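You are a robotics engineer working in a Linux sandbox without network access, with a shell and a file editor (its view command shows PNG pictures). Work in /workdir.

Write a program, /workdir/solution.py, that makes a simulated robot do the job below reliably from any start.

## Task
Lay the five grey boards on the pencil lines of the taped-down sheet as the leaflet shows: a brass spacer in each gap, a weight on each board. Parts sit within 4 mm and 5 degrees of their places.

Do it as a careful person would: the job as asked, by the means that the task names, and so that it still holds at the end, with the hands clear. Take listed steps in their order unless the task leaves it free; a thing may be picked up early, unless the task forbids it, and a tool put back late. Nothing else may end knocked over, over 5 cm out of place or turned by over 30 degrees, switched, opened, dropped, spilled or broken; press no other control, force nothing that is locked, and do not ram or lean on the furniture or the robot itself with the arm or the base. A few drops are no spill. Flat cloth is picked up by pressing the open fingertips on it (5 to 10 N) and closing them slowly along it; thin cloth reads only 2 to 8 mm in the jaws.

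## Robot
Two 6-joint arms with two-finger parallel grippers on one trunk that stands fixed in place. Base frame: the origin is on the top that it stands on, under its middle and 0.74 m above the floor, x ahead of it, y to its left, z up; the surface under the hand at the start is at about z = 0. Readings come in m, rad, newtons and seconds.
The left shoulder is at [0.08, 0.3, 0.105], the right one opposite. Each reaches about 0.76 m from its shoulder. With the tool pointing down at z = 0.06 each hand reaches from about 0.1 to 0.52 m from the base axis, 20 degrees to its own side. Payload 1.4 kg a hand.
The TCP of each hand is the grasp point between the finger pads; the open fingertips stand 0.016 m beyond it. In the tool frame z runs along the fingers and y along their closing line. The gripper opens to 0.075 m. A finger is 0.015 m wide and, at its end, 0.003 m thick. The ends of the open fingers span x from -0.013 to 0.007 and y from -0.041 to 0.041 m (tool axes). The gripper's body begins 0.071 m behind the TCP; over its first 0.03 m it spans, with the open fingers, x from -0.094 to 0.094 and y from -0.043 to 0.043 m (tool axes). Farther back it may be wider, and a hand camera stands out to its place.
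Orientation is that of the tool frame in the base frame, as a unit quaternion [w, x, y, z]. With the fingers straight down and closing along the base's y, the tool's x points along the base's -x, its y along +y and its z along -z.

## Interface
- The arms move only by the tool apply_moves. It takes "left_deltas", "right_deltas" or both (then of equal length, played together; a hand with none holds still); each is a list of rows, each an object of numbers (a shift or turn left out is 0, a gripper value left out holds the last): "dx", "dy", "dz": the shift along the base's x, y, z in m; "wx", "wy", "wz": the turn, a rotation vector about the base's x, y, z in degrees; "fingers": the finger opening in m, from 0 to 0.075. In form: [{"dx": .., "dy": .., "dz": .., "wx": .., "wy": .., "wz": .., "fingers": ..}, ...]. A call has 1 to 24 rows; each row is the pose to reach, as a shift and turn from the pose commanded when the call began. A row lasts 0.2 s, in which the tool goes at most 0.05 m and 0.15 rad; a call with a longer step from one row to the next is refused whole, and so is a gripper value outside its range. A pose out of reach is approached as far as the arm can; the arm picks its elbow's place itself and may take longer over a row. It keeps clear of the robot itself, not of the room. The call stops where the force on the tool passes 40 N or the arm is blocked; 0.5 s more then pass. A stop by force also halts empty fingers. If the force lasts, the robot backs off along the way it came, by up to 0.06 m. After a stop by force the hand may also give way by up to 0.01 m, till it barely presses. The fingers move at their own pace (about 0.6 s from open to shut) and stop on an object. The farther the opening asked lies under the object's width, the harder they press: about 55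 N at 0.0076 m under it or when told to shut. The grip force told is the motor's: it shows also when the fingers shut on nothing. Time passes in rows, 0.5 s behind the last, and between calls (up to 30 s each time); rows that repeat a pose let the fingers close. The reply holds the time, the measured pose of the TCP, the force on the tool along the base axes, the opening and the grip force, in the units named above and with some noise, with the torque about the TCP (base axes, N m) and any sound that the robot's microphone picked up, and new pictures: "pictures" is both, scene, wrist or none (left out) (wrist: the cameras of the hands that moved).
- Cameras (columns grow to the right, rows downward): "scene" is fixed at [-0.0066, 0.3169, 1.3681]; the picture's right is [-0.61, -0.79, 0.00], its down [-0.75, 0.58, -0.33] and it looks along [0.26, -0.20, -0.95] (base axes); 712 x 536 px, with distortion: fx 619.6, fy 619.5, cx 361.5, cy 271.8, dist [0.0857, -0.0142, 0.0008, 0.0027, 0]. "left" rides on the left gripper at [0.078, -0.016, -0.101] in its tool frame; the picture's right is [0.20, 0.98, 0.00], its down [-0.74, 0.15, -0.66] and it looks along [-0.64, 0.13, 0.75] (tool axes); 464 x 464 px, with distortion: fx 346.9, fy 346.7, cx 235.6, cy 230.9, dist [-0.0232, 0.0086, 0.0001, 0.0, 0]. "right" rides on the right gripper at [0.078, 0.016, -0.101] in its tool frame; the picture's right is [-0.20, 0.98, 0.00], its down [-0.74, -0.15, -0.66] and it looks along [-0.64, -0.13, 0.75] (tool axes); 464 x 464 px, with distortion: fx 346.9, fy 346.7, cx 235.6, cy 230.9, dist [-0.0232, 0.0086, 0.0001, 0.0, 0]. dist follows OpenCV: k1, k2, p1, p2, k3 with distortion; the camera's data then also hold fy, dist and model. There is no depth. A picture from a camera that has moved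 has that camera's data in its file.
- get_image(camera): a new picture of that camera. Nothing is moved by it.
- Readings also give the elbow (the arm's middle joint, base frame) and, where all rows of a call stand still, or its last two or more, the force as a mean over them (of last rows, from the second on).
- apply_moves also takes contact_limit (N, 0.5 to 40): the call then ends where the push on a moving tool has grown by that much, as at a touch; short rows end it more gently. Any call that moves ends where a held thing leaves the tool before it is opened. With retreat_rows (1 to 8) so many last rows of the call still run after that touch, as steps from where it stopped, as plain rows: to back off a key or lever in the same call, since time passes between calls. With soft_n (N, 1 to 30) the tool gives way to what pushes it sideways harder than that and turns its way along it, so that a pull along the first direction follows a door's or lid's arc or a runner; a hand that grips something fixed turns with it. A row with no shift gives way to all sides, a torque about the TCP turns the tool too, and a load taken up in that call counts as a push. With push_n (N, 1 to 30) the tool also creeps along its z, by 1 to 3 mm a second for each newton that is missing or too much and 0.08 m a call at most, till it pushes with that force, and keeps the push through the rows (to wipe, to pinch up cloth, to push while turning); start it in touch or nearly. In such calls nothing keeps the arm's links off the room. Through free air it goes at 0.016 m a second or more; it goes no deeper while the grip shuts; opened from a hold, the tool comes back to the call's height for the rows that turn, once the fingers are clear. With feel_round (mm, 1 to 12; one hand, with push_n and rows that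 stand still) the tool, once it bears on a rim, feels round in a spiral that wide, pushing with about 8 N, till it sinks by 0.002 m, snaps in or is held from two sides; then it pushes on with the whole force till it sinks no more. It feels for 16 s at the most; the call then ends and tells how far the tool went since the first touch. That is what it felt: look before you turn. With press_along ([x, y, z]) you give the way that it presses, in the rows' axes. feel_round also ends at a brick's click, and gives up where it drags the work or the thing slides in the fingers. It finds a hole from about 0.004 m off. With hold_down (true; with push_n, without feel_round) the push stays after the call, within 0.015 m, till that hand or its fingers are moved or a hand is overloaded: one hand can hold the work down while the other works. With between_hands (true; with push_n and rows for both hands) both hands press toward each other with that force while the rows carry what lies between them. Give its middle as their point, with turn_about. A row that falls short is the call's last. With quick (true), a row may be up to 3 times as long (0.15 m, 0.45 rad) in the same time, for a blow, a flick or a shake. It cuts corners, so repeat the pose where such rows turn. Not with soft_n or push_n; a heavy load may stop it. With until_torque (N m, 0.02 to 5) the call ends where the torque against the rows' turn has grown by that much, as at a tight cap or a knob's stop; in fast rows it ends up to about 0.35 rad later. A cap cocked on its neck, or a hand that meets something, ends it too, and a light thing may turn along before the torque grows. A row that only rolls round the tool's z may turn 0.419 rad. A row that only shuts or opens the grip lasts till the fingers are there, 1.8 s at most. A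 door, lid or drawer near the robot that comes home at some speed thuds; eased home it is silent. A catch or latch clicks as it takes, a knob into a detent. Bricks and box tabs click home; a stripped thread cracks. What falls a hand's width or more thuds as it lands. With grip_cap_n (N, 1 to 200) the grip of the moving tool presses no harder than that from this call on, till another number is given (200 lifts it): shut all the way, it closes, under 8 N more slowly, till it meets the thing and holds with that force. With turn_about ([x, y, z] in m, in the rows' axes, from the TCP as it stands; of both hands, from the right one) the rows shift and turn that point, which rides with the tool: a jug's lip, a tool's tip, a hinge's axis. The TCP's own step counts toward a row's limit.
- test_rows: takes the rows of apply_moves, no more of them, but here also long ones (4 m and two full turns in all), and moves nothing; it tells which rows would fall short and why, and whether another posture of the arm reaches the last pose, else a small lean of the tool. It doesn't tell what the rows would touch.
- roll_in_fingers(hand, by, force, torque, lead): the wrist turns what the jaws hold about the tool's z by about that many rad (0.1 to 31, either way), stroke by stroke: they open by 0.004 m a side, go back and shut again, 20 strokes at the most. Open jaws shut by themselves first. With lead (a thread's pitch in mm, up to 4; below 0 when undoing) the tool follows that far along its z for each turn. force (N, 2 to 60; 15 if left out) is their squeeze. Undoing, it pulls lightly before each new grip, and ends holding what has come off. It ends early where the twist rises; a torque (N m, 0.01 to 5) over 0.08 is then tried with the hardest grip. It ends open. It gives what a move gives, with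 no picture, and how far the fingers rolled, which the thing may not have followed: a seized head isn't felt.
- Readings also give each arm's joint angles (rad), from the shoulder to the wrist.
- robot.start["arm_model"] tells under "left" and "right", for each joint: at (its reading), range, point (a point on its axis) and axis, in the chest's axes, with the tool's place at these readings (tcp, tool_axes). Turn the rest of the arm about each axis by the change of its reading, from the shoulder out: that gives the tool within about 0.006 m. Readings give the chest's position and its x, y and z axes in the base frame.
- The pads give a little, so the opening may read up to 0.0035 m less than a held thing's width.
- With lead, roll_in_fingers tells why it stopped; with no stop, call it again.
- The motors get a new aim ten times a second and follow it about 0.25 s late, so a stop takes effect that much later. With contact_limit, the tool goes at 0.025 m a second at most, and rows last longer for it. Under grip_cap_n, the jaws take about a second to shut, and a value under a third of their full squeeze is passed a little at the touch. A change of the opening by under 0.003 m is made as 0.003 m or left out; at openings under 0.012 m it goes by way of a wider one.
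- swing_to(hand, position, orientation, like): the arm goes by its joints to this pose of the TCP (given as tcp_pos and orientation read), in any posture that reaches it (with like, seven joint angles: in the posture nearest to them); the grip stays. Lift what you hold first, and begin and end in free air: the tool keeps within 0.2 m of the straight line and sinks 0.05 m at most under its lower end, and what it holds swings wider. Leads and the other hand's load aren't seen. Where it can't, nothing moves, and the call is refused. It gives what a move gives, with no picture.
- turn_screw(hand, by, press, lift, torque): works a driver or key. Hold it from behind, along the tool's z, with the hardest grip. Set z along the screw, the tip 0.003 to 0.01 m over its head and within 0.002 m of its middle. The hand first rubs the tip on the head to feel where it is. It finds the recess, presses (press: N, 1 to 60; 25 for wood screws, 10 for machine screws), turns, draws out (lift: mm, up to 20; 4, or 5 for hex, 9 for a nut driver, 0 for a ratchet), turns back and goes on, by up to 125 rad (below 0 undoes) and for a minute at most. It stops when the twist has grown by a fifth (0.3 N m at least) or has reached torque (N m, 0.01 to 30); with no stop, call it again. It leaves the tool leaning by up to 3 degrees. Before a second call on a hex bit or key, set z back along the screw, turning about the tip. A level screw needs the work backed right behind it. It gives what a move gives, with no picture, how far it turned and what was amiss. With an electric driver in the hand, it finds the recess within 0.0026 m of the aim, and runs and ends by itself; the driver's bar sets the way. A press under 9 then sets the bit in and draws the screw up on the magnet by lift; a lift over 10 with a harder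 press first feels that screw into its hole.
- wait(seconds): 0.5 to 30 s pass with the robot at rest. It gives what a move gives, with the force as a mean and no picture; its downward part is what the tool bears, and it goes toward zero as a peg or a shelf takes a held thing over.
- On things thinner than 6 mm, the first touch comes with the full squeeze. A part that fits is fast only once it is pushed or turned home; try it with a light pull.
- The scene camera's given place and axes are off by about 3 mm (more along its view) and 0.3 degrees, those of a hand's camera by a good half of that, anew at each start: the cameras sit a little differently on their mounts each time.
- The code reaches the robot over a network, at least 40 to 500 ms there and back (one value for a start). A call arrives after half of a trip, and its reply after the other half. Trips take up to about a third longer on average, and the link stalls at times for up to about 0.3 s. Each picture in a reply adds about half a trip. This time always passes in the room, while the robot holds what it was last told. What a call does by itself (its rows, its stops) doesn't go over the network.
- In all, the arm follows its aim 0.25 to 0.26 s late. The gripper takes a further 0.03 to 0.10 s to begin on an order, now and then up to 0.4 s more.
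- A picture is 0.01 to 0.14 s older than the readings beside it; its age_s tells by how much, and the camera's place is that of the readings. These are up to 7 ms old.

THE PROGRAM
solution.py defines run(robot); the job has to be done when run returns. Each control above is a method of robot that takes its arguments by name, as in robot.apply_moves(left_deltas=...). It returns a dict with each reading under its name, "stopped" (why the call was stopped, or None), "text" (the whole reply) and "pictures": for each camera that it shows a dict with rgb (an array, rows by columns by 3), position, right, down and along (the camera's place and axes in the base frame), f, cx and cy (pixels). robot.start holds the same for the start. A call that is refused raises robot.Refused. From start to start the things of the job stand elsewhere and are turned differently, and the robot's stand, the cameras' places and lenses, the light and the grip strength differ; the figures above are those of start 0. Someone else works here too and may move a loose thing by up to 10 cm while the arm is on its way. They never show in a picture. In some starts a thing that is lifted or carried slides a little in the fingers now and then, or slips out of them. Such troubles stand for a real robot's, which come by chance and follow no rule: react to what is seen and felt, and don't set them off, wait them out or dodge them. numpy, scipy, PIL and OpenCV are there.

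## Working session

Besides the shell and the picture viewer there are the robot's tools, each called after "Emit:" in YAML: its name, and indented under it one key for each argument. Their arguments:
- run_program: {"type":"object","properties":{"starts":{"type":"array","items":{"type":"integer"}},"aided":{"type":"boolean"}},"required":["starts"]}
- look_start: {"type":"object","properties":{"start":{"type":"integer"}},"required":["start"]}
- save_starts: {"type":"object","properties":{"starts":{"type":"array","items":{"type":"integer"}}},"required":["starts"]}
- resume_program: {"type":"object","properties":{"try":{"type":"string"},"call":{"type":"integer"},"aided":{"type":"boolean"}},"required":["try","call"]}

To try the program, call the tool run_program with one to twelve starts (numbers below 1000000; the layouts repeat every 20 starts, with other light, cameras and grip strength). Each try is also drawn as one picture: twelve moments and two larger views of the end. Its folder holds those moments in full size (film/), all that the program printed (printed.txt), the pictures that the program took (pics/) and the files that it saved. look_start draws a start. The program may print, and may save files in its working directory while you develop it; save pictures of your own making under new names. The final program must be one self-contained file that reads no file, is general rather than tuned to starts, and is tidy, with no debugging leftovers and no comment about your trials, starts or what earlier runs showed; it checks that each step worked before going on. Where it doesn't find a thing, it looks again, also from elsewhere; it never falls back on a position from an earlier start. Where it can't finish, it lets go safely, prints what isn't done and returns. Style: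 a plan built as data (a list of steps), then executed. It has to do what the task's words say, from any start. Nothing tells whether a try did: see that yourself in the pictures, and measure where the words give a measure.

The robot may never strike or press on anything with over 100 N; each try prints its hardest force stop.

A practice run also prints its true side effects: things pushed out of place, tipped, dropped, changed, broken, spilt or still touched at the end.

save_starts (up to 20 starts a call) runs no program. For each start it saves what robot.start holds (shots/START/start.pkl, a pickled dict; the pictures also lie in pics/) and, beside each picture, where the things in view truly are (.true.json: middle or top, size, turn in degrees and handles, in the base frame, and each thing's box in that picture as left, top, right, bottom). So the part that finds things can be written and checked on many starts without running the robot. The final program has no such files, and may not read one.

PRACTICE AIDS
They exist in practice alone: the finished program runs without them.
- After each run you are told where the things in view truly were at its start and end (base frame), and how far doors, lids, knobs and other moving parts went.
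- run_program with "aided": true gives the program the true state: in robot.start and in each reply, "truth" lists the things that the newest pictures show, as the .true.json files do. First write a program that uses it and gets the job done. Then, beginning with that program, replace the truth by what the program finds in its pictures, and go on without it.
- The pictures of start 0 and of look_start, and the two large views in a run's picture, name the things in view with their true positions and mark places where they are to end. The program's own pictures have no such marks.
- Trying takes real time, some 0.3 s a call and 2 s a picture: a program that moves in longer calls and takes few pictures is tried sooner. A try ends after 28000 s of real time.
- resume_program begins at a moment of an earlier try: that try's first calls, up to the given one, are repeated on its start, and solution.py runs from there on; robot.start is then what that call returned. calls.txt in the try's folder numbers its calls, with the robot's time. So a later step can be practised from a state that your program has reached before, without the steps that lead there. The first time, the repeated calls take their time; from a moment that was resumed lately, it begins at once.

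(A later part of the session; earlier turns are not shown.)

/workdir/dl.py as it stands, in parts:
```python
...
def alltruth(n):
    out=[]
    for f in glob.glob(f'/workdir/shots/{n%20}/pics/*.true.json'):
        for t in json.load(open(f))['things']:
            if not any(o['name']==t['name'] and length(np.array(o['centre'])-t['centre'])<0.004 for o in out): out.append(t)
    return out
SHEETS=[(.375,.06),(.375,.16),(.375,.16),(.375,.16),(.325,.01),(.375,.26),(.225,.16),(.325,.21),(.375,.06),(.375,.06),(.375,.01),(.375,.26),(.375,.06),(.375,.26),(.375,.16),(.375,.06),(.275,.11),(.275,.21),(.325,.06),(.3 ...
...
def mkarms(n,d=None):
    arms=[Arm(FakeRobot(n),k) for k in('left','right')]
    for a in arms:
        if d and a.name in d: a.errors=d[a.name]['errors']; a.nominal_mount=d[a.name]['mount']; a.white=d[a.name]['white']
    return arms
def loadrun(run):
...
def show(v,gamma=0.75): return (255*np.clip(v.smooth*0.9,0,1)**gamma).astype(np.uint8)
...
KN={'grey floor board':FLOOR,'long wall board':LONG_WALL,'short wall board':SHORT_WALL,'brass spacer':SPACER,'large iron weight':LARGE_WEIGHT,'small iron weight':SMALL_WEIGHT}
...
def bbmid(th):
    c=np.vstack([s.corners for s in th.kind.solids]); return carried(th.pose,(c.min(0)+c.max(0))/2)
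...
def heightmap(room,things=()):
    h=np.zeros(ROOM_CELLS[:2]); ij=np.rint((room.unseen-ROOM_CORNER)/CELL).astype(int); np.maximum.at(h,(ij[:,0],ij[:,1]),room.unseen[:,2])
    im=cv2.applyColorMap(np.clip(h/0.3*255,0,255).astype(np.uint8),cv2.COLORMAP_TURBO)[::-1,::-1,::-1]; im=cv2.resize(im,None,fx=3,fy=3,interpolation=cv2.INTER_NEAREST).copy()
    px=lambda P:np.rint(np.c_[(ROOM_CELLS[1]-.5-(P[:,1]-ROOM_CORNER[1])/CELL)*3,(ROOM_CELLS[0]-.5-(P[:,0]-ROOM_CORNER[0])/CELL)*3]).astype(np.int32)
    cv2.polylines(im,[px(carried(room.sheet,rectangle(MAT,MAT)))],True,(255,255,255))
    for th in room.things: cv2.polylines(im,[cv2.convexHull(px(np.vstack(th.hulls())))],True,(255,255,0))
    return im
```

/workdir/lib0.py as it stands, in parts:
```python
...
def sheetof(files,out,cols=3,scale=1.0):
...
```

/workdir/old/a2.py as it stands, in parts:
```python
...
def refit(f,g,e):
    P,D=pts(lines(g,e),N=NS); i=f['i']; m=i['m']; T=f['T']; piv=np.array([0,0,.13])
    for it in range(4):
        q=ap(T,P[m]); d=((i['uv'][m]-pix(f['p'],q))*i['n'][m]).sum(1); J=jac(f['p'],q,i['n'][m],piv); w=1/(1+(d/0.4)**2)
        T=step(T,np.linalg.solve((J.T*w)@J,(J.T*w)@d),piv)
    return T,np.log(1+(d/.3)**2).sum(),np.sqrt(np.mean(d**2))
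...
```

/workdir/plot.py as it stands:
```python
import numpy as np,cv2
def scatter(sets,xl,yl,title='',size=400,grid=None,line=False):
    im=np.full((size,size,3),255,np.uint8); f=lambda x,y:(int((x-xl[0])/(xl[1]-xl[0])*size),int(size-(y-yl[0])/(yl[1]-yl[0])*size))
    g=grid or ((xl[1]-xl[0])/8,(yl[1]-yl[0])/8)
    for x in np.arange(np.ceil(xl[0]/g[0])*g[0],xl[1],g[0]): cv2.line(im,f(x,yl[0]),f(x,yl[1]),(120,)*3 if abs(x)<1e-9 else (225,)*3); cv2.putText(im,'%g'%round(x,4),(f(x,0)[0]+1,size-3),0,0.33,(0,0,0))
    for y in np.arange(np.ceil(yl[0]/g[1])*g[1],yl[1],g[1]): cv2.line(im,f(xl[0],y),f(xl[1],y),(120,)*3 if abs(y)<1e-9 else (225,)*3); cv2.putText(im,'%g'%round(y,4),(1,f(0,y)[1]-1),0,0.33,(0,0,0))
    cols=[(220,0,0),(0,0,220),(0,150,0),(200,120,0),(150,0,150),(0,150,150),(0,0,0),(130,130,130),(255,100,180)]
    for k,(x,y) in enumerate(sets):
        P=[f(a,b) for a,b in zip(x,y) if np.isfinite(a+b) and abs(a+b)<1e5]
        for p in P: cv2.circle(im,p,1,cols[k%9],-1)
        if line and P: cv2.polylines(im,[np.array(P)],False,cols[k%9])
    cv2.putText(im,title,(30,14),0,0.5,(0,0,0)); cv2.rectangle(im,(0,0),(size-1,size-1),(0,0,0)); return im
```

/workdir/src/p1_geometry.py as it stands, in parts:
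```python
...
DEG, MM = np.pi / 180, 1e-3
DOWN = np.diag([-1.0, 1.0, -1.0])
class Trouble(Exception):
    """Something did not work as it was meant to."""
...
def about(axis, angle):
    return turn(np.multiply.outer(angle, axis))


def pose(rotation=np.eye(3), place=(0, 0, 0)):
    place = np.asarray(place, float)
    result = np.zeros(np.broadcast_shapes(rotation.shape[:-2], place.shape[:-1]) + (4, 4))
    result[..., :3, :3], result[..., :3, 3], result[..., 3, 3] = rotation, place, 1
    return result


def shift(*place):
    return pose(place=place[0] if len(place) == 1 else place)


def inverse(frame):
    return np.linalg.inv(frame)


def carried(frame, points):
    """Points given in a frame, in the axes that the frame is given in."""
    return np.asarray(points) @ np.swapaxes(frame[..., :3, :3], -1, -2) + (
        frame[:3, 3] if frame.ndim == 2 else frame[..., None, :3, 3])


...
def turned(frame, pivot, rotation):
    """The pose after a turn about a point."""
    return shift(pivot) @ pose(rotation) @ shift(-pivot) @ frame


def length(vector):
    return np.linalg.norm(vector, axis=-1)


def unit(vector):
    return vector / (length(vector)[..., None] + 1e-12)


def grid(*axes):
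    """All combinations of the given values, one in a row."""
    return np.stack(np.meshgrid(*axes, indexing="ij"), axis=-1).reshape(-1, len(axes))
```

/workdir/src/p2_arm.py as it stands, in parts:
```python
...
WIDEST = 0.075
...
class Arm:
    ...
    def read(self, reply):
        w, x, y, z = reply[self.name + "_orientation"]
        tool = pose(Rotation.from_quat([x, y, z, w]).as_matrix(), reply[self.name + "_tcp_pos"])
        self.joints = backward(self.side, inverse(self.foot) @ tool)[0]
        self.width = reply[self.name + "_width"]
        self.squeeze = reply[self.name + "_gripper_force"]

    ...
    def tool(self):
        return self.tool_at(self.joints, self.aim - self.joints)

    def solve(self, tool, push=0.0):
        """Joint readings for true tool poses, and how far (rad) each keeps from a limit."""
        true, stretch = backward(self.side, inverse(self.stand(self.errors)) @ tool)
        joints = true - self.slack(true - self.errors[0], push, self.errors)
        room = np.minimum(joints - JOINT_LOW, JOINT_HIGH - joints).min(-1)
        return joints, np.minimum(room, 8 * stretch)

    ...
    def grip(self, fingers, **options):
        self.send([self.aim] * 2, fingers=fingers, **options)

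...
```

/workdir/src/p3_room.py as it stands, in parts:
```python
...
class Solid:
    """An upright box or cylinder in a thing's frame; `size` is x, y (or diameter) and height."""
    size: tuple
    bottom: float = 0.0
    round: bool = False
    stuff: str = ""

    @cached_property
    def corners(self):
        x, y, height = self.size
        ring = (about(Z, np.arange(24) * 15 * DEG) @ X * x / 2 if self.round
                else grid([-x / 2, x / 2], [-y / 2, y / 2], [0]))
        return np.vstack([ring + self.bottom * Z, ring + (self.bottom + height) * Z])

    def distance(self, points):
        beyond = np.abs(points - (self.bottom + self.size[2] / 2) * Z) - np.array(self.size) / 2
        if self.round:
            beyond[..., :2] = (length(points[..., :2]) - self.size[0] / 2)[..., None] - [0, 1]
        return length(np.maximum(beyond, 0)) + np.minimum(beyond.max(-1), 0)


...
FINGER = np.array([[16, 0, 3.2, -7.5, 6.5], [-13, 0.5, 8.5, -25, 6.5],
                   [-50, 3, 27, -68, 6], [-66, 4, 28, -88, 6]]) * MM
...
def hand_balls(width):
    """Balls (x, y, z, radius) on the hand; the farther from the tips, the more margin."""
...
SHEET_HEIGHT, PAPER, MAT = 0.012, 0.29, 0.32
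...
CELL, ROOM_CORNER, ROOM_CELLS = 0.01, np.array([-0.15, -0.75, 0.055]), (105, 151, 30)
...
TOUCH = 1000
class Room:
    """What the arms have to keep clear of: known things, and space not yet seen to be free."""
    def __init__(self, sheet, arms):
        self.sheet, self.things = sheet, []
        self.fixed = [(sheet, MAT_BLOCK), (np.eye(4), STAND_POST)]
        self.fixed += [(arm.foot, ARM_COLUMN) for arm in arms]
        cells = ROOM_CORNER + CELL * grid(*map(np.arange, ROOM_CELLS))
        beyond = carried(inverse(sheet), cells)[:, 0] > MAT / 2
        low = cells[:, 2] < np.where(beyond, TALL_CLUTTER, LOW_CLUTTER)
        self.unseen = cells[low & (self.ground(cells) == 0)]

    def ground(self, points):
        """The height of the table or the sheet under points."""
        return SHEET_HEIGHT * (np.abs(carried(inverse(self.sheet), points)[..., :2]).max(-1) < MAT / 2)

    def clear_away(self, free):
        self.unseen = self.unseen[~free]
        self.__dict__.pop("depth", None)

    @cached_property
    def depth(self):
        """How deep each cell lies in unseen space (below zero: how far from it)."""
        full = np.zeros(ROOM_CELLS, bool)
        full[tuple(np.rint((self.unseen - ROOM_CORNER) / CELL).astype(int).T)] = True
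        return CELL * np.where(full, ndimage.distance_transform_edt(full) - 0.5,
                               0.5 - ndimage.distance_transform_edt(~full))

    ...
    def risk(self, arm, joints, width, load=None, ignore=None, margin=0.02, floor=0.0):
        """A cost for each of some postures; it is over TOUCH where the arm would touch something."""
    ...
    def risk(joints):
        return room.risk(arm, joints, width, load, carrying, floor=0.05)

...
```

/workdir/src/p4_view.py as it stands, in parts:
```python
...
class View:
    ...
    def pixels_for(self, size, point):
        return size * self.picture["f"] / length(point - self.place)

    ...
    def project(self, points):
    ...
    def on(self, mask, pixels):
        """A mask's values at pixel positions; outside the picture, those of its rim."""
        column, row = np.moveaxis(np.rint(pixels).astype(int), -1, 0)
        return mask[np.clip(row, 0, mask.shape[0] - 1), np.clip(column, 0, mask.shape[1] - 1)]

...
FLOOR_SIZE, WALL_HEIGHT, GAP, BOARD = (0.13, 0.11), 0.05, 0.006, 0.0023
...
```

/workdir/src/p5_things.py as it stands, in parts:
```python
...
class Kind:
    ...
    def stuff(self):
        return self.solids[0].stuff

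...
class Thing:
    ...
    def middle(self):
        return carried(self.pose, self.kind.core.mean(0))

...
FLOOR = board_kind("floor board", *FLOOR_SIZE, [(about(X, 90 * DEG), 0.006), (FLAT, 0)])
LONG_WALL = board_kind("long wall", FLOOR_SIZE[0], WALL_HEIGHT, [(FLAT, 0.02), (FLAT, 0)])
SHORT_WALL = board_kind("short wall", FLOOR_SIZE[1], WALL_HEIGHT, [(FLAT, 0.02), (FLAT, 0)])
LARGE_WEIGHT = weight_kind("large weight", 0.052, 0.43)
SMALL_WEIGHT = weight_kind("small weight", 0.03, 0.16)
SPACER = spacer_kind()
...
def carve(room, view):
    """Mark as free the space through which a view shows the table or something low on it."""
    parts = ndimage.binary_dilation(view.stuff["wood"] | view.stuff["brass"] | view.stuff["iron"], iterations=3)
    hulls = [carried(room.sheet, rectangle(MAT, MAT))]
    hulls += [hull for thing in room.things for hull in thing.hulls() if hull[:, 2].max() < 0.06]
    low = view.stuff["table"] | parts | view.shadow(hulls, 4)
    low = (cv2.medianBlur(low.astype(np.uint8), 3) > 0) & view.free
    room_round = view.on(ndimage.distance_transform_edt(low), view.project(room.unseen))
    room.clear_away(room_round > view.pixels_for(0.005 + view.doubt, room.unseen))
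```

View /workdir/v/s.png

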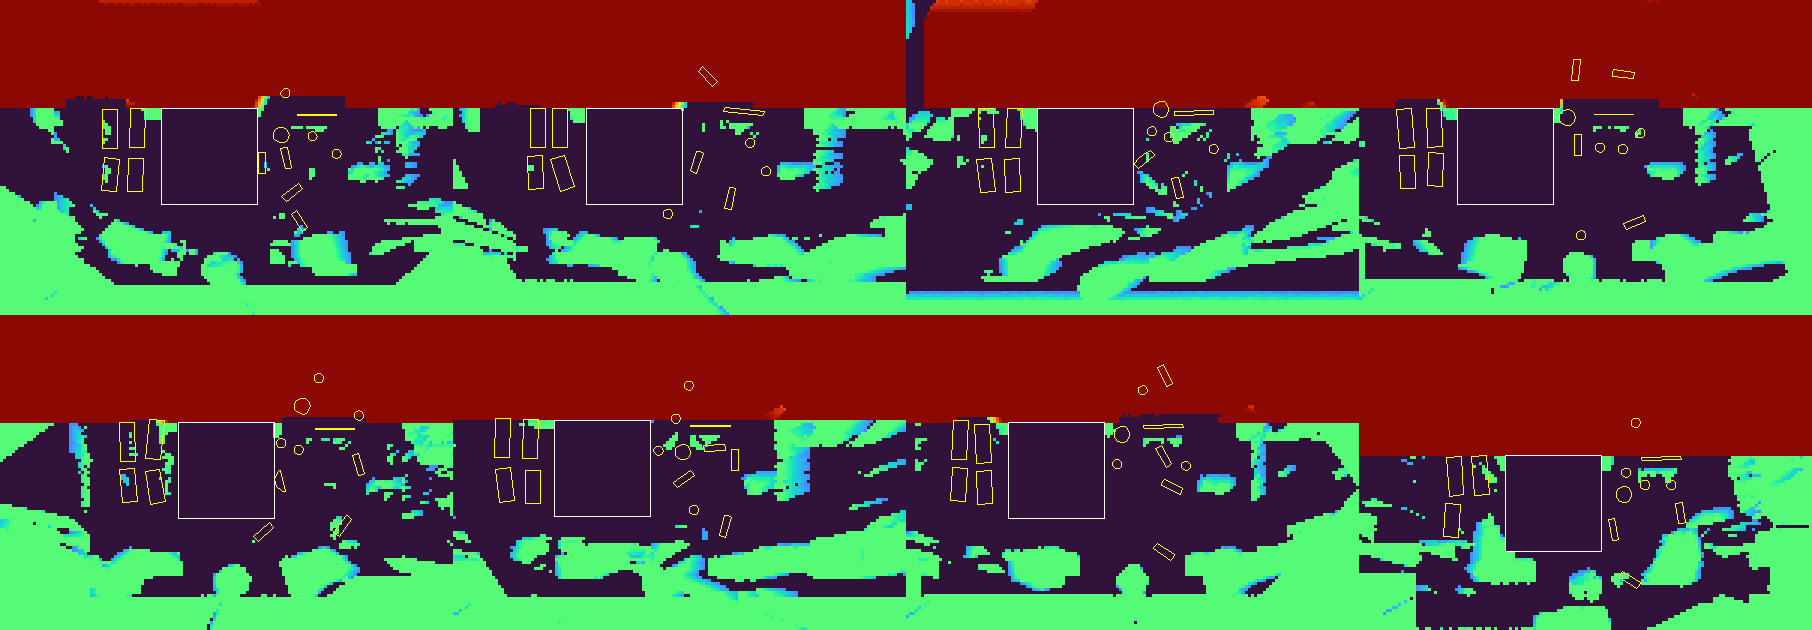

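```bash
cd /workdir && python3 - <<'EOF'
s=open('src/p3_room.py').read()
i=s.index("    def clear_away"); j=s.index("    @cached_property\n    def depth")
s=s[:i]+'''    def clear_away(self, free):
        """Take cells out of the unseen space, and with them all that would float above them."""
        self.full[self.full] = ~free
        self.full = np.logical_and.accumulate(self.full, axis=2)
        self.__dict__.pop("depth", None)

    @property
    def unseen(self):
        return ROOM_CORNER + CELL * np.argwhere(self.full)

'''+s[j:]
s=s.replace("        self.unseen = cells[low & (self.ground(cells) == 0)]\n","        self.full = (low & (self.ground(cells) == 0)).reshape(ROOM_CELLS)\n")
s=s.replace('''        full = np.zeros(ROOM_CELLS, bool)
        full[tuple(np.rint((self.unseen - ROOM_CORNER) / CELL).astype(int).T)] = True
        return CELL * np.where(full, ndimage.distance_transform_edt(full) - 0.5,
                               0.5 - ndimage.distance_transform_edt(~full))''','''        return CELL * np.where(self.full, ndimage.distance_transform_edt(self.full) - 0.5,
                               0.5 - ndimage.distance_transform_edt(~self.full))''')
open('src/p3_room.py','w').write(s)
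s=open('src/p5_things.py').read()
s=s.replace('''    room_round = view.on(ndimage.distance_transform_edt(low), view.project(room.unseen))
    room.clear_away(room_round > view.pixels_for(0.005 + view.doubt, room.unseen))''','''    cells = room.unseen
    inside = view.on(ndimage.distance_transform_edt(low), view.project(cells))
    room.clear_away(inside > view.pixels_for(0.005 + view.doubt, cells))''')
open('src/p5_things.py','w').write(s)
EOF
cat > t10.py <<'EOF'
from dl import *
ims=[]
for run in ('007_start3','007_start0','007_start16'):
    d,V,T=loadrun(run); v=V[0]
    im=show(v); m=im.copy()
    for k,c in dict(table=(0,0,200),wood=(200,100,0),card=(255,0,255),iron=(0,255,0),brass=(255,255,0)).items(): m[v.stuff[k]]=c
    room=Room(d['sheet'],mkarms(0)); carve(room,v); h1=heightmap(room)
    for u in V[1:]: carve(room,u)
    ims+=[im,m,np.vstack([h1,heightmap(room)])[40:580]]
sheetof(ims,'v/s.png',3,0.85)
EOF
python3 t10.py
```

```text
(no output)
```

View /workdir/v/s.png

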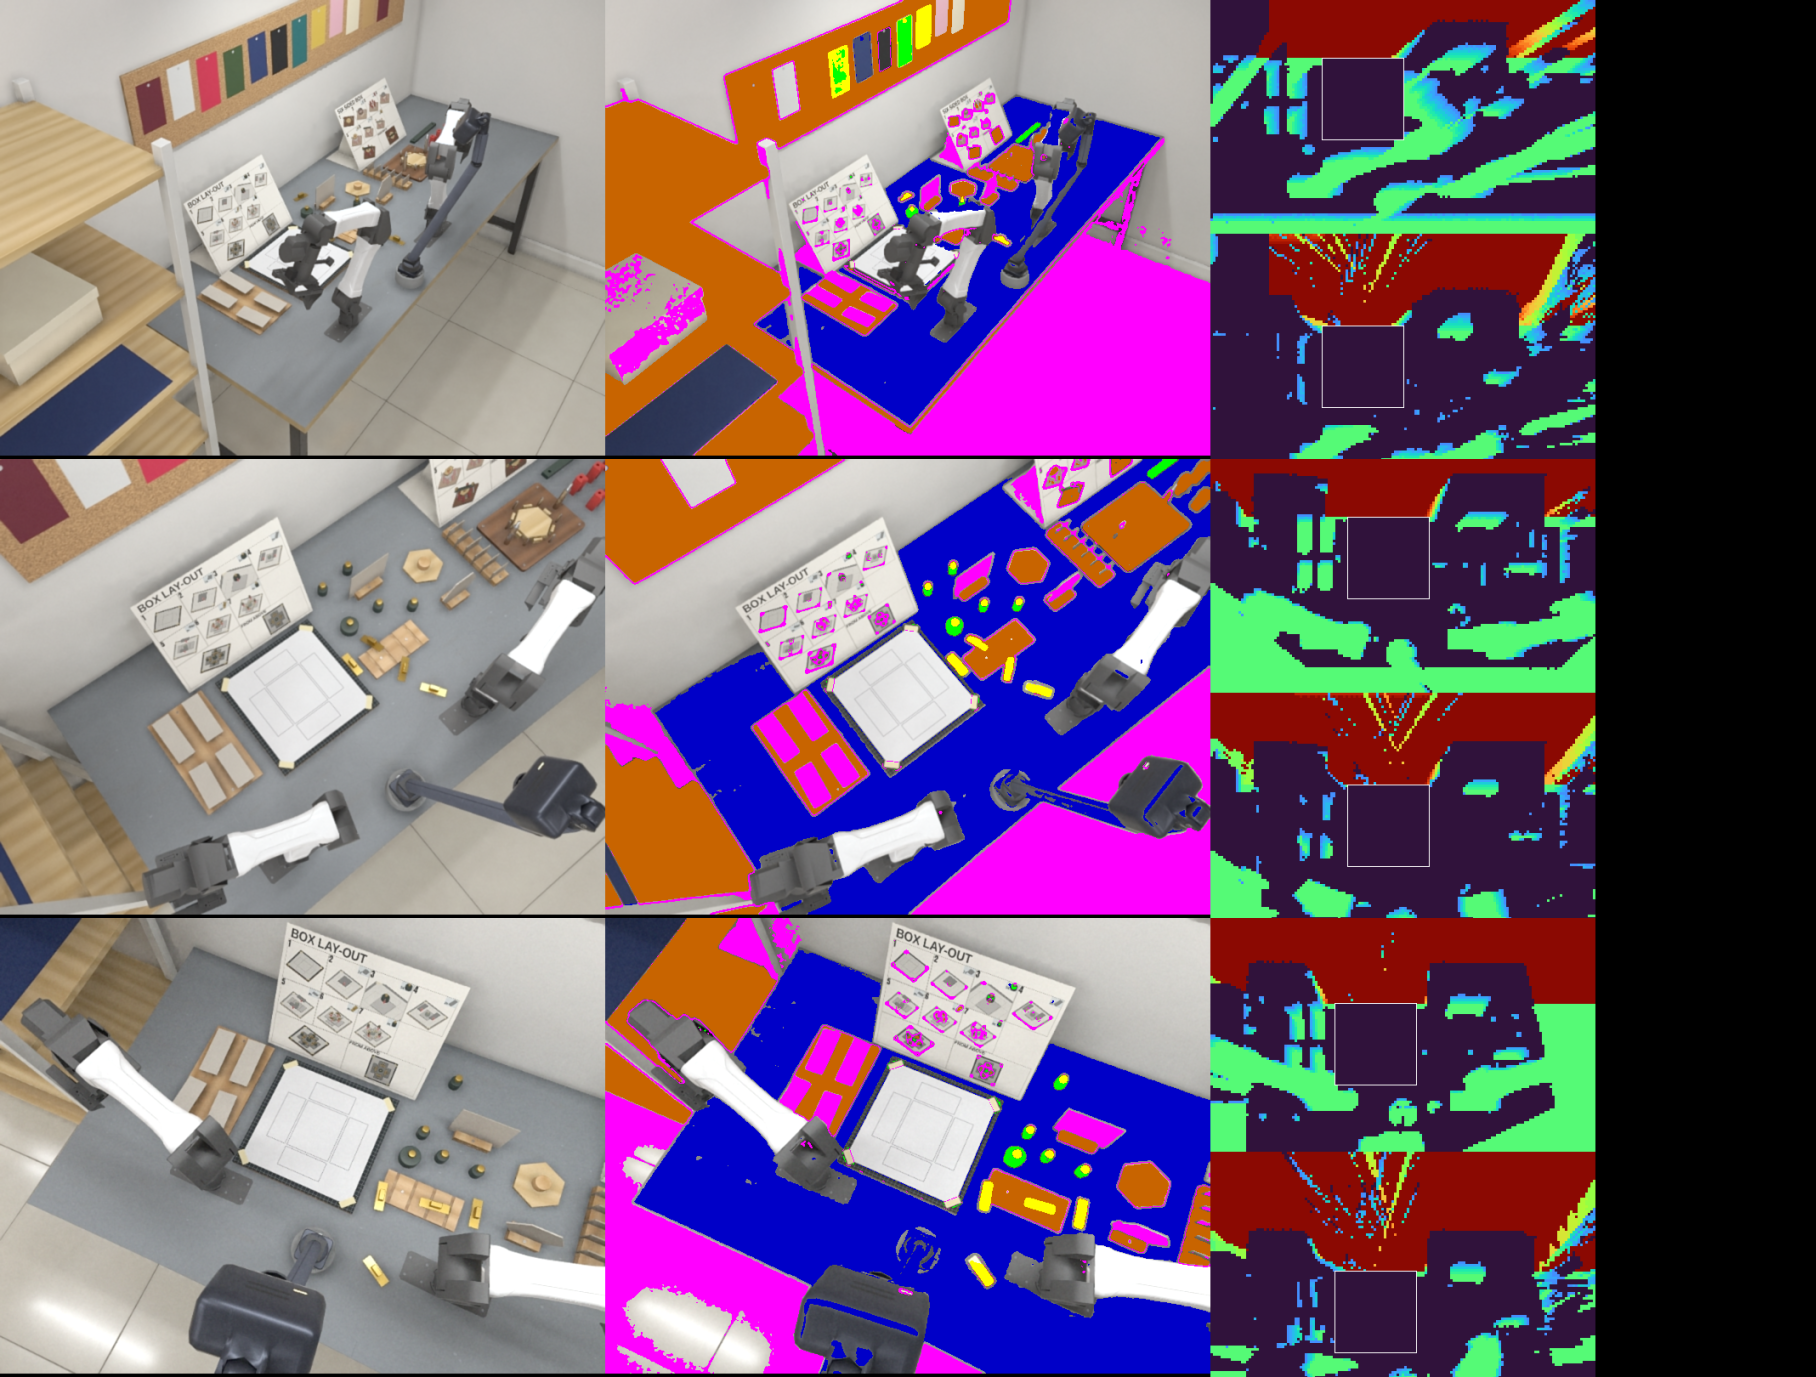

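```bash
cd /workdir && cat > src/p7_plan.py <<'EOF'
# ---------------------------------------------------------------- choosing how to move a thing

APPROACH, RELAY_COST = 0.035, 12


@dataclass(eq=False)
class Grip:
    """A tool pose in a thing's frame, the width between the pads and the opening to come with."""
    tool: np.ndarray
    width: float
    opening: float
    cost: float


def from_above(point, lowest, yaw, pitch):
    """A tool pose aimed at a point, with the fingertips reaching down to a given height."""
    rotation = about(Z, yaw * DEG) @ about(Y, pitch * DEG) @ DOWN
    tips = grid(FINGER[0, 3:], [0], FINGER[0, :1]) @ rotation[2]
    return pose(rotation, point + rotation[:, 2] * (lowest - point[2] - tips.min()) / rotation[2, 2])


def knob_grips():
    return [Grip(from_above(0.04 * Z, 0.03, 0, pitch), 0.018, 0.04, (pitch / 25) ** 2)
            for pitch in (-45, -30, -15, 0, 10, 20, 30, 38, 45, 50, 55, 60)]


def handle_grips():
    ways = [(0, 0.012, 0.04, 0), (0, 0.012, 0.028, 3), (90, 0.026, 0.048, 1)]
    return [Grip(from_above(0.016 * Z, 0.008, yaw, pitch), width, opening, cost + (pitch / 25) ** 2)
            for yaw, width, opening, cost in ways
            for pitch in (-70, -55, -40, -28, -18, -9, 0, 9, 18, 28, 38, 46, 52, 58, 70)]


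def edge_grips():
    return [Grip(from_above(along * X, -0.005, 0, pitch), WALL_HEIGHT, 0.066,
                 (pitch / 15) ** 2 + (along / 0.015) ** 2)
            for along in (-0.03, -0.015, 0, 0.015, 0.03) for pitch in range(-30, 41, 10)]


def face_grips():
    x, y = FLOOR_SIZE
    edges = [(0, y / 2, 0.03), (90, x / 2, 0.024)]
    return [Grip(pose(about(Z, side * DEG)) @ pose(about(Z, lean * DEG) @ about(X, 90 * DEG),
                                                   [share * along, out - 0.002, 0]),
                 BOARD, 0.04, (lean / 25) ** 2 + share ** 2)
            for side, out, along in edges for share in (-1, 0, 1) for lean in range(-60, 61, 10)]


def pressing_grips(yaws):
    """Both fingertips set on a board's face."""
    return [Grip(from_above(along * X, BOARD / 2, yaw, pitch), 0.064, 0.064,
                 (pitch / 15) ** 2 + (along / 0.015) ** 2)
            for yaw in yaws for along in (-0.015, 0, 0.015) for pitch in range(-30, 41, 10)]


GRIPS = {LARGE_WEIGHT: knob_grips(), SMALL_WEIGHT: knob_grips(), SPACER: handle_grips(),
         LONG_WALL: edge_grips(), SHORT_WALL: edge_grips(), FLOOR: face_grips()}
PRESSES = {FLOOR: pressing_grips(range(0, 180, 15)), LONG_WALL: pressing_grips((75, 90, 105)),
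           SHORT_WALL: pressing_grips((75, 90, 105))}


def lift_for(thing):
    """How far a thing has to be lifted straight up; an upright board stands in a slot."""
    return 0.04 if thing.kind.stuff == "card" and not thing.flat else 0.018


def access(room, arm, tools, openings, thing, lift=0.012):
    """What it costs an arm to come in to tool poses and to rise from them."""
    tools = shift(0, 0, 0.006 * thing.flat) @ tools
    inner, outer, upper = (arm.solve(frames) for frames in
                           (tools, tools @ shift(0, 0, -APPROACH), shift(0, 0, lift) @ tools))
    slack = np.min([inner[1], outer[1], upper[1]], axis=0)
    costs, openings = np.full(slack.shape, np.inf), np.broadcast_to(openings, slack.shape)
    for opening in np.unique(openings[slack > 0.025]):
        chosen = (slack > 0.025) & (openings == opening)
        risks = [room.risk(arm, joints[chosen], opening, ignore=thing) for joints, _ in (inner, outer)]
        costs[chosen] = np.maximum(*risks) + 0.3 / slack[chosen]
    return np.where(costs < TOUCH, costs, np.inf)


def grip_costs(room, arm, thing, frames, grips, letting_go=False):
    """For each pose of a thing and each grip, the least cost and the tool pose that has it."""
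    tools = (np.asarray(frames)[:, None] @ thing.kind.symmetries)[:, :, None] @ [g.tool for g in grips]
    if letting_go:
        costs = access(room, arm, tools, [release_opening(thing, g) for g in grips], thing)
    else:
        costs = access(room, arm, tools, [g.opening for g in grips], thing, lift_for(thing))
        costs += [g.cost for g in grips]
    best = costs.argmin(1)[:, None]
    return costs.min(1), np.take_along_axis(tools, best[..., None, None], 1)[:, 0]


def release_opening(thing, grip):
    return min(grip.width + (0.005 if thing.kind.stuff == "card" else 0.01), WIDEST)


def set_downs(kind, goal, exact=True):
    """Poses in which a thing may be let go so that it comes to lie at a goal, with their costs.

    The floor board is set on one edge; a spacer that is only parked may fall upright by itself.
    """
    if kind is FLOOR:
        rims = [goal[:3, :3] @ (way * [*FLOOR_SIZE, 0]) / 2 for way in (X, Y, -X, -Y)]
        tilts = [(rim, angle) for rim in rims for angle in (24, 30)]
    elif kind is SPACER and not exact:
        tilts = [(goal[:3, 1] * sign * 0.006, angle) for sign in (-1, 1) for angle in (0, 15, 30)]
    else:
        return goal[None], np.zeros(1)
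    frames = [turned(goal, goal[:3, 3] + rim, about(unit(np.cross(Z, rim)), angle * DEG)) for rim, angle in tilts]
    return np.array(frames), np.array([angle / 4 for _, angle in tilts])


def drop_costs(room, arm, thing, goal, grips, exact=True):
    frames, extra = set_downs(thing.kind, goal, exact)
    return (grip_costs(room, arm, thing, frames, grips, True)[0] + extra[:, None]).min(0)


def relay_spots(room, thing):
    """Free places on the corners of the sheet, where one arm can hand a thing to the other."""
    yaws = np.arange(0, 180, 30 if thing.kind is SPACER else 180) * DEG
    spots = pose(place=grid([-0.108, 0.108], [-0.105, 0.105], [0]))[:, None] @ pose(about(Z, yaws))
    others = [other.middle for other in room.things if other is not thing and not other.laid]
    return [spot for spot in room.sheet @ spots.reshape(-1, 4, 4)
            if all(length(middle - spot[:3, 3]) > 0.075 for middle in others)]


@dataclass
class Move:
    """Which arm takes which thing how, and where it puts it; `final` unless it is only parked."""
    cost: float
    arm: Arm
    thing: Thing
    grip: Grip
    tool: np.ndarray
    goal: np.ndarray
    final: bool


def best_move(room, arms, things, goal, whim):
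    """The easiest way to bring one of some like things to a goal, or nearer to it.

    `whim(count)` gives small chance costs, so that what went wrong is not tried again and again.
    """
    grips, moves = GRIPS[things[0].kind], []
    picks = {(arm, thing): grip_costs(room, arm, thing, [thing.pose], grips) for arm in arms for thing in things}

    def offer(target, drops, further):
        for (arm, thing), (costs, tools) in picks.items():
            total = costs[0] + drops[arm] + further + whim(len(grips))
            best = total.argmin()
            moves.append(Move(total[best], arm, thing, grips[best], tools[0, best], target, target is goal))

    model = things[0]
    drops = {arm: drop_costs(room, arm, model, goal, grips) for arm in arms}
    offer(goal, drops, 0)
    least = min(costs.min() for costs, _ in picks.values()) + min(costs.min() for costs in drops.values())
    if model.kind.stuff != "card" and not min(move.cost for move in moves) <= least + RELAY_COST:
        for spot in relay_spots(room, model):
            onward = min((grip_costs(room, arm, model, [spot], grips)[0] + drops[arm]).min() for arm in arms)
            if onward < np.inf:
                offer(spot, {arm: drop_costs(room, arm, model, spot, grips, False) for arm in arms}, onward)
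    move = min(moves, key=lambda move: move.cost)
    if move.cost == np.inf:
        raise Trouble(f"no way was found to move a {model.kind.name}")
    return move


EOF
cat > t11.py <<'EOF'
from dl import *
def truth_things(n):
    out=[]
    for t in alltruth(n):
        if t['name'] not in KN: continue
        k=KN[t['name']]; R=about(Z,(t['yaw']+90)*DEG)
        if k is FLOOR: R=R@about(X,90*DEG)
        if k is SPACER and t['tilt']>2: R=R@(about(X,t['tilt']*DEG) if t['tilt']>25 else about(Y,t['tilt']*DEG))
        th=Thing(k,pose(R)); th.pose[:3,3]+=t['centre']-bbmid(th); out.append(th)
    return out
H=BOARD
STEPS=[(FLOOR,0,0,H/2,0),(LARGE_WEIGHT,0,0,H,0)]+[(LONG_WALL,0,s*.0875,H/2,0) for s in(-1,1)]+[(SHORT_WALL,s*.0975,0,H/2,90) for s in(1,-1)]
STEPS+=[(SPACER,.069,0,.0003,90),(SPACER,0,.059,.0003,0),(SPACER,0,-.059,.0003,0),(SPACER,-.069,0,.0003,90)]+[(SMALL_WEIGHT,x,y,H,0) for x,y in((.099,0),(0,.089),(0,-.089),(-.099,0))]
if __name__=='__main__':
  for n in map(int,sys.argv[1:]):
    arms=mkarms(n); room=Room(shift(*SHEETS[n],SHEET_HEIGHT),arms); room.things=truth_things(n); t0=time.time()
    c=room.unseen; l=c-room.sheet[:3,3]
    keep=((abs(l[:,1])<0.165)&(l[:,0]>0.175+0.2*c[:,2]))|(c[:,0]>0.75)|((abs(l[:,0]+0.045)<0.015)&(abs(l[:,1]+0.535)<0.065)&(c[:,2]<0.12))
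    room.clear_away(~keep); out=[]
    for k,x,y,z,yaw in STEPS:
        goal=room.sheet@pose(about(Z,yaw*DEG),[x,y,z])
        for it in range(3):
            th=[t for t in room.things if t.kind is k and not t.laid]
            if not th: out.append('-'); break
            try: m=best_move(room,arms,th,goal,lambda n:0)
            except Trouble as e: out.append(f'FAIL({k.name} {[t.middle.round(3).tolist() for t in th]})'); break
            out.append(f"{k.name[:2] if k is SPACER else k.name[0]+k.name.split()[1][:2]}{m.arm.name[0].upper()}{m.cost:.0f}/{np.degrees(np.arccos(-m.tool[2,2])):.0f}{'' if m.final else '>'}")
            m.thing.pose=m.goal; m.thing.laid=m.final
            if m.final: break
    print(n,'%.0fs'%(time.time()-t0),' '.join(out),flush=True)
EOF
(python3 t11.py 0 1 2 3 4 5 6 7 8 9 > v/o1.txt 2>&1 & python3 t11.py 10 11 12 13 14 15 16 17 18 19 > v/o2.txt 2>&1; wait); cat v/o1.txt v/o2.txt
```

```text
/workdir/t11.py:27: RuntimeWarning: invalid value encountered in arccos
  out.append(f"{k.name[:2] if k is SPACER else k.name[0]+k.name.split()[1][:2]}{m.arm.name[0].upper()}{m.cost:.0f}/{np.degrees(np.arccos(-m.tool[2,2])):.0f}{'' if m.final else '>'}")
0 6s FAIL(floor board [[0.515, -0.3, 0.061]]) lweR2/30 lwaL13/10 lwaL12/10 swaL14/10 swaL12/nan spL3/28 spR4/31 spR3/2 spR12/38 sweR3/30 sweR3/30 sweR3/30 sweR21/30
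1 5s fboR17/40 lweL1/15 lwaL14/10 lwaL14/10 swaL14/10 swaL13/0 spL3/18 spL4/28 spR4/28 spR10/40 sweL2/15 sweR6/45 sweR2/30 sweR3/30
2 5s fboR17/40 lweL4/30 lwaL14/10 lwaL14/10 swaL14/10 swaL13/0 spL3/9 spL3/28 spR4/28 spR5/21 sweL2/15 sweL3/30 sweR4/45 sweR4/45
3 2s fboR17/40 - lwaL14/10 lwaL14/10 swaL14/10 swaL13/nan spL4/18 spL4/22 - - sweL2/15 sweR6/45 - -
4 7s fboR17/30 lweR1/15 lwaL14/10 lwaL13/10 swaL14/10 swaL13/0 spR3/18 spR3/18 spR3/9 spR3/18 sweL3/30 sweR4/20 sweR4/30 sweR4/45
5 5s fboR10/50 lweL2/30 lwaL14/10 lwaL15/20 swaL14/0 swaL13/10 spL3/18 spL3/18 spR8/40 FAIL(spacer [[0.661, 0.024, 0.006]]) sweL2/30 sweL2/0 sweL3/30 sweR4/45
6 6s fboR9/10 lweR2/30 lwaL14/0 lwaL17/10 swaL14/0 swaL18/20 spL3/18 spR5/28 spR3/9 spR7/0 sweL1/15 sweL3/30 sweR1/15 sweR2/30
7 8s fboR11/20 lweL2/30 lwaL14/10 lwaL14/10 swaL14/0 swaL13/0 spL3/9 spL4/9 spL4/18 spR5/40 sweL1/15 sweL2/30 sweR2/30 sweR3/30
8 4s FAIL(floor board [[0.515, -0.3, 0.061]]) lweR6/30 lwaL13/10 lwaL12/10 swaL14/20 swaL12/0 spL4/28 spR4/28 - - sweL2/30 sweR3/30 - -
9 4s FAIL(floor board [[0.515, -0.3, 0.061]]) lweR2/30 lwaL13/10 lwaL12/10 swaL14/20 swaL12/0 spR5/31 spL9/40 spR8/28 spR13/40 sweL2/30 sweL2/30 sweR2/30 -
10 5s FAIL(floor board [[0.515, -0.35, 0.061]]) lweR3/30 lwaL14/20 lwaL13/10 swaL15/20 swaL12/10 spL3/18 spR3/18 spR5/40 FAIL(spacer [[0.337, -0.171, 0.01]]) sweR2/30 sweR2/30 sweR6/45 sweR10/45
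11 15s fboR10/50 lweL2/15 lwaL14/10 lwaL16/20 swaL14/0 swaL13/10 spL3/9 spL3/18 spR6/40 spR5/18> spL3/0 sweL1/15 sweL1/15 sweL3/30 sweR11/45
12 5s FAIL(floor board [[0.515, -0.3, 0.061]]) lweR2/30 lwaL13/10 lwaL12/10 swaL14/20 swaL12/0 spL4/28 spR4/28 spR3/18 spL5/40 sweR3/30 sweR3/30 sweR2/15 sweR7/45
13 5s fboR10/50 lweL2/30 lwaL14/10 lwaL16/20 swaL14/0 swaL13/10 spL4/28 spL4/28 spL5/28 FAIL(spacer [[0.693, -0.102, 0.006]]) sweL2/15 sweL2/15 sweR4/45 sweR8/45
14 7s fboL17/70 lweL1/15 lwaL14/10 lwaL14/10 swaL14/10 swaL13/0 spL4/41 spL4/18 spR4/28 spR14/40 sweL2/30 sweL4/30 sweR2/30 sweR2/30
15 5s FAIL(floor board [[0.515, -0.3, 0.061]]) lweL2/30 lwaL13/10 lwaL13/10 swaL14/20 swaL12/0 spL3/29 spR4/28 spR5/40 spR5/28 sweL2/30 sweR3/30 sweR2/15 sweR3/30
16 8s fboR11/10 lweR2/15 lwaL14/10 lwaL13/10 swaL14/0 swaL16/10 spL3/9 spL4/28 spR5/28 spR6/18 sweR2/30 sweR3/30 sweR1/15 sweR2/30
17 7s fboR9/20 lweR3/30 lwaL14/10 lwaL14/10 swaL14/0 swaL13/0 spL3/9 spL3/0 spR4/28 spL15/28 sweL2/15 sweL2/15 sweR3/20 sweR4/45
18 6s fboL21/70 lweR2/15 lwaL14/10 lwaL13/10 swaL14/10 swaL13/0 spR3/18 spR5/23 spL10/40 FAIL(spacer [[0.188, -0.196, 0.01]]) sweR2/30 sweR2/30 sweR3/30 sweR4/45
19 6s fboR11/60 lweL2/15 lwaL14/10 lwaL15/20 swaL14/0 swaL13/10 spL3/9 spL3/18 spL4/28 spL6/40 sweL2/30 sweL3/30 sweR4/45 sweR4/45
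```

```bash
cd /workdir && python3 - <<'EOF'
s=open('src/p7_plan.py').read()
i=s.index("def knob_grips"); j=s.index("def edge_grips")
s=s[:i]+'''def side_grips(kind, point, width, lowest):
    """Grips for a thing that lies on its side."""
    rest = kind.rests[-1]
    return [Grip(inverse(rest) @ from_above(carried(rest, point), lowest, yaw, pitch), width,
                 min(width + 0.022, WIDEST), 6 + (pitch / 25) ** 2)
            for yaw in (-90, 90) for pitch in range(-45, 46, 15)]


def weight_grips(kind):
    by_knob = [Grip(from_above(0.04 * Z, 0.03, 0, pitch), 0.018, 0.04, (pitch / 25) ** 2)
               for pitch in (-45, -30, -15, 0, 10, 20, 30, 38, 45, 50, 55, 60)]
    return by_knob + side_grips(kind, 0.016 * Z, kind.solids[0].size[0], 0.006)


def spacer_grips():
    ways = [(0, 0.012, 0.04, 0), (0, 0.012, 0.028, 3), (90, 0.026, 0.048, 1)]
    square = [Grip(from_above(0.016 * Z, 0.008, yaw, pitch), width, opening, cost + (pitch / 25) ** 2)
              for yaw, width, opening, cost in ways
              for pitch in (-55, -40, -28, -18, -9, 0, 9, 18, 28, 38, 46, 52, 58)]
    askew = [Grip(from_above(0.017 * Z, 0.01, yaw, pitch), 0.02, 0.048, 25 + 20 * abs(np.sin(2 * yaw * DEG)))
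             for yaw in (-75, -60, -45, -30, -15, 15, 30, 45, 60, 75) for pitch in (45, 51, 56)]
    return square + askew + side_grips(SPACER, 0.0175 * Z, 0.026, 0.002)


'''+s[j:]
s=s.replace('''    edges = [(0, y / 2, 0.03), (90, x / 2, 0.024)]
    return [Grip(pose(about(Z, side * DEG)) @ pose(about(Z, lean * DEG) @ about(X, 90 * DEG),
                                                   [share * along, out - 0.002, 0]),
                 BOARD, 0.04, (lean / 25) ** 2 + share ** 2)
            for side, out, along in edges for share in (-1, 0, 1) for lean in range(-60, 61, 10)]
''','''    return [Grip(pose(about(Z, lean * DEG) @ about(X, (90 + askew) * DEG), [along, y / 2 - 0.003, 0]),
                 BOARD, 0.04, (lean / 25) ** 2 + (along / 0.02) ** 2 + abs(askew))
            for along in np.linspace(-0.048, 0.048, 5) for lean in range(-50, 51, 10) for askew in (-4, 0, 4)]
''').replace("    x, y = FLOOR_SIZE\n    return [Grip","    return [Grip").replace("[along, y / 2 - 0.003, 0]","[along, FLOOR_SIZE[1] / 2 - 0.003, 0]")
s=s.replace('''GRIPS = {LARGE_WEIGHT: knob_grips(), SMALL_WEIGHT: knob_grips(), SPACER: handle_grips(),
         LONG_WALL: edge_grips(), SHORT_WALL: edge_grips(), FLOOR: face_grips()}
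''','''def fitting(kind, grips):
    """The grips in which the open hand is clear of the thing itself."""
    def away(grip):
        points = carried(grip.tool, hand_balls(grip.opening)[:, :3])
        return min(solid.distance(points).min() for solid in kind.solids)

    return [grip for grip in grips if away(grip) > 0.001]


GRIPS = {kind: fitting(kind, grips) for kind, grips in [
    (LARGE_WEIGHT, weight_grips(LARGE_WEIGHT)), (SMALL_WEIGHT, weight_grips(SMALL_WEIGHT)),
    (SPACER, spacer_grips()), (LONG_WALL, edge_grips()), (SHORT_WALL, edge_grips()), (FLOOR, face_grips())]}
''')
s=s.replace('''    The floor board is set on one edge; a spacer that is only parked may fall upright by itself.
''','''    The floor board is set on one edge; what is only parked may rock upright by itself.
''')
s=s.replace('''    elif kind is SPACER and not exact:
        tilts = [(goal[:3, 1] * sign * 0.006, angle) for sign in (-1, 1) for angle in (0, 15, 30)]
''','''    elif kind is SPACER and not exact and goal[2, 2] > 0.9:
        tilts = [(goal[:3, 1] * sign * 0.006, angle) for sign, angle in ((1, 0), (1, 25), (-1, 25))]
''')
i=s.index("def relay_spots"); j=s.index("@dataclass\nclass Move")
s=s[:i]+'''def relay_spots(room, thing, lying):
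    """Free places on the corners of the sheet, where a thing can be parked and taken anew."""
    yaws = range(0, 360, 45) if lying else range(0, 180, 30 if thing.kind is SPACER else 180)
    spots = pose(place=grid([-0.108, 0.108], [-0.105, 0.105], [0]))[:, None] @ pose(about(Z, np.array(yaws) * DEG))
    others = [other.middle for other in room.things if other is not thing and not other.laid]
    return [spot @ thing.kind.rests[-lying] for spot in room.sheet @ spots.reshape(-1, 4, 4)
            if all(length(middle - spot[:3, 3]) > 0.075 for middle in others)]


'''+s[j:]
i=s.index("    grips, moves = GRIPS")
s=s[:i]+'''    model, moves = things[0], []
    grips = GRIPS[model.kind]
    picks = {(arm, thing): grip_costs(room, arm, thing, [thing.pose], grips) for arm in arms for thing in things}
    to_go = {arm: np.full(len(grips), np.inf) for arm in arms}

    def offer(target, further):
        for arm in arms:
            drops = drop_costs(room, arm, model, target, grips, target is goal) + further
            to_go[arm] = np.minimum(to_go[arm], drops)
            for thing in things:
                costs, tools = picks[arm, thing]
                total = costs[0] + drops + whim(len(grips))
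                best = total.argmin()
                moves.append(Move(total[best], arm, thing, grips[best], tools[0, best], target, target is goal))

    offer(goal, 0)
    ideal = min(costs.min() for costs, _ in picks.values()) + min(costs.min() for costs in to_go.values())
    for lying, bearable in ((0, ideal + RELAY_COST), (1, 80)):
        if model.kind.stuff != "card" and min(move.cost for move in moves) > bearable and ideal < np.inf:
            spots = relay_spots(room, model, lying)
            onward = [(grip_costs(room, arm, model, spots, grips)[0] + to_go[arm]).min(1) for arm in arms]
            onward = np.min(onward, axis=0) + RELAY_COST
            for index in np.argsort(onward)[:np.isfinite(onward).sum()]:
                offer(spots[index], onward[index])
    move = min(moves, key=lambda move: move.cost)
    if move.cost == np.inf:
        raise Trouble(f"no way was found to move a {model.kind.name}")
    return move


'''
s=s.replace("return 0.04 if thing.kind.stuff","return 0.032 if thing.kind.stuff")
open('src/p7_plan.py','w').write(s)
s=open('t11.py').read()
s=s.replace("np.arccos(-m.tool[2,2])","np.arccos(min(1,-m.tool[2,2]))").replace("R=R@(about(X,t['tilt']*DEG)","R=R@about(Z,FLIP*np.pi)@(about(X,t['tilt']*DEG)").replace("def truth_things","import os\nFLIP=int(os.environ.get('FLIP',0))\ndef truth_things")
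s=s.replace("for it in range(3)","for it in range(4)")
open('t11.py','w').write(s)
EOF
(python3 t11.py 0 1 5 14 19 > v/o1.txt 2>&1 & python3 t11.py 10 13 18 > v/o2.txt 2>&1;  FLIP=1 python3 t11.py 10 18 >> v/o2.txt 2>&1; wait); cat v/o1.txt v/o2.txt
```

```text
0 9s FAIL(floor board [[0.515, -0.3, 0.061]]) lweR2/30 lwaL13/10 lwaL12/10 swaL14/10 swaL12/0 spL3/28 spR4/31 spR3/2 spR12/38 sweR3/30 sweR3/30 sweR3/30 sweR21/30
1 10s fboR16/30 lweL1/15 lwaL14/10 lwaL14/10 swaL14/10 swaL13/0 spL3/18 spL4/28 spR4/28 spR10/40 sweL2/15 sweR6/45 sweR2/30 sweR3/30
5 8s fboR13/50 lweL2/30 lwaL14/10 lwaL15/20 swaL14/0 swaL13/10 spL3/18 spL3/18 spR8/40 FAIL(spacer [[0.661, 0.024, 0.006]]) sweL2/30 sweL2/0 sweL3/30 sweR4/45
14 9s fboR16/30 lweL1/15 lwaL14/10 lwaL14/10 swaL14/10 swaL13/0 spL4/41 spL4/18 spR4/28 spR14/40 sweL2/30 sweL4/30 sweR2/30 sweR2/30
19 10s fboR13/50 lweL2/15 lwaL14/10 lwaL15/20 swaL14/0 swaL13/10 spL3/9 spL3/18 spL4/28 spL6/40 sweL2/30 sweL3/30 sweR4/45 sweR4/45
10 29s fboR23/20 lweR3/30 lwaL15/20 lwaL14/10 swaL16/20 swaL13/10 spR4/28 spR5/18 spR5/40 spR97/45> spL41/30> spR3/9 sweR2/30 sweR2/30 sweR2/30 sweR5/45
13 8s fboR13/30 lweL2/30 lwaL14/10 lwaL16/20 swaL14/0 swaL13/10 spL4/28 spL4/28 spL5/28 FAIL(spacer [[0.693, -0.102, 0.006]]) sweL2/15 sweL2/15 sweR4/45 sweR8/45
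18 17s fboR14/4 lweR2/15 lwaL14/10 lwaL13/10 swaL14/10 swaL13/0 spR3/18 spR5/23 spL10/40 spR41/30> spR3/9 sweR2/30 sweR2/30 sweR3/30 sweR4/45
10 16s fboR23/20 lweR3/30 lwaL15/20 lwaL14/10 swaL16/20 swaL13/10 spR4/28 spR5/18 spR5/40 spR40/30> spL3/9 sweR2/30 sweR2/30 sweR2/30 sweR5/45
18 20s fboR14/4 lweR2/15 lwaL14/10 lwaL13/10 swaL14/10 swaL13/0 spR3/18 spR4/13 spL9/40 spL45/45> spL3/9 sweR2/30 sweR2/30 sweR3/30 sweR4/45
```

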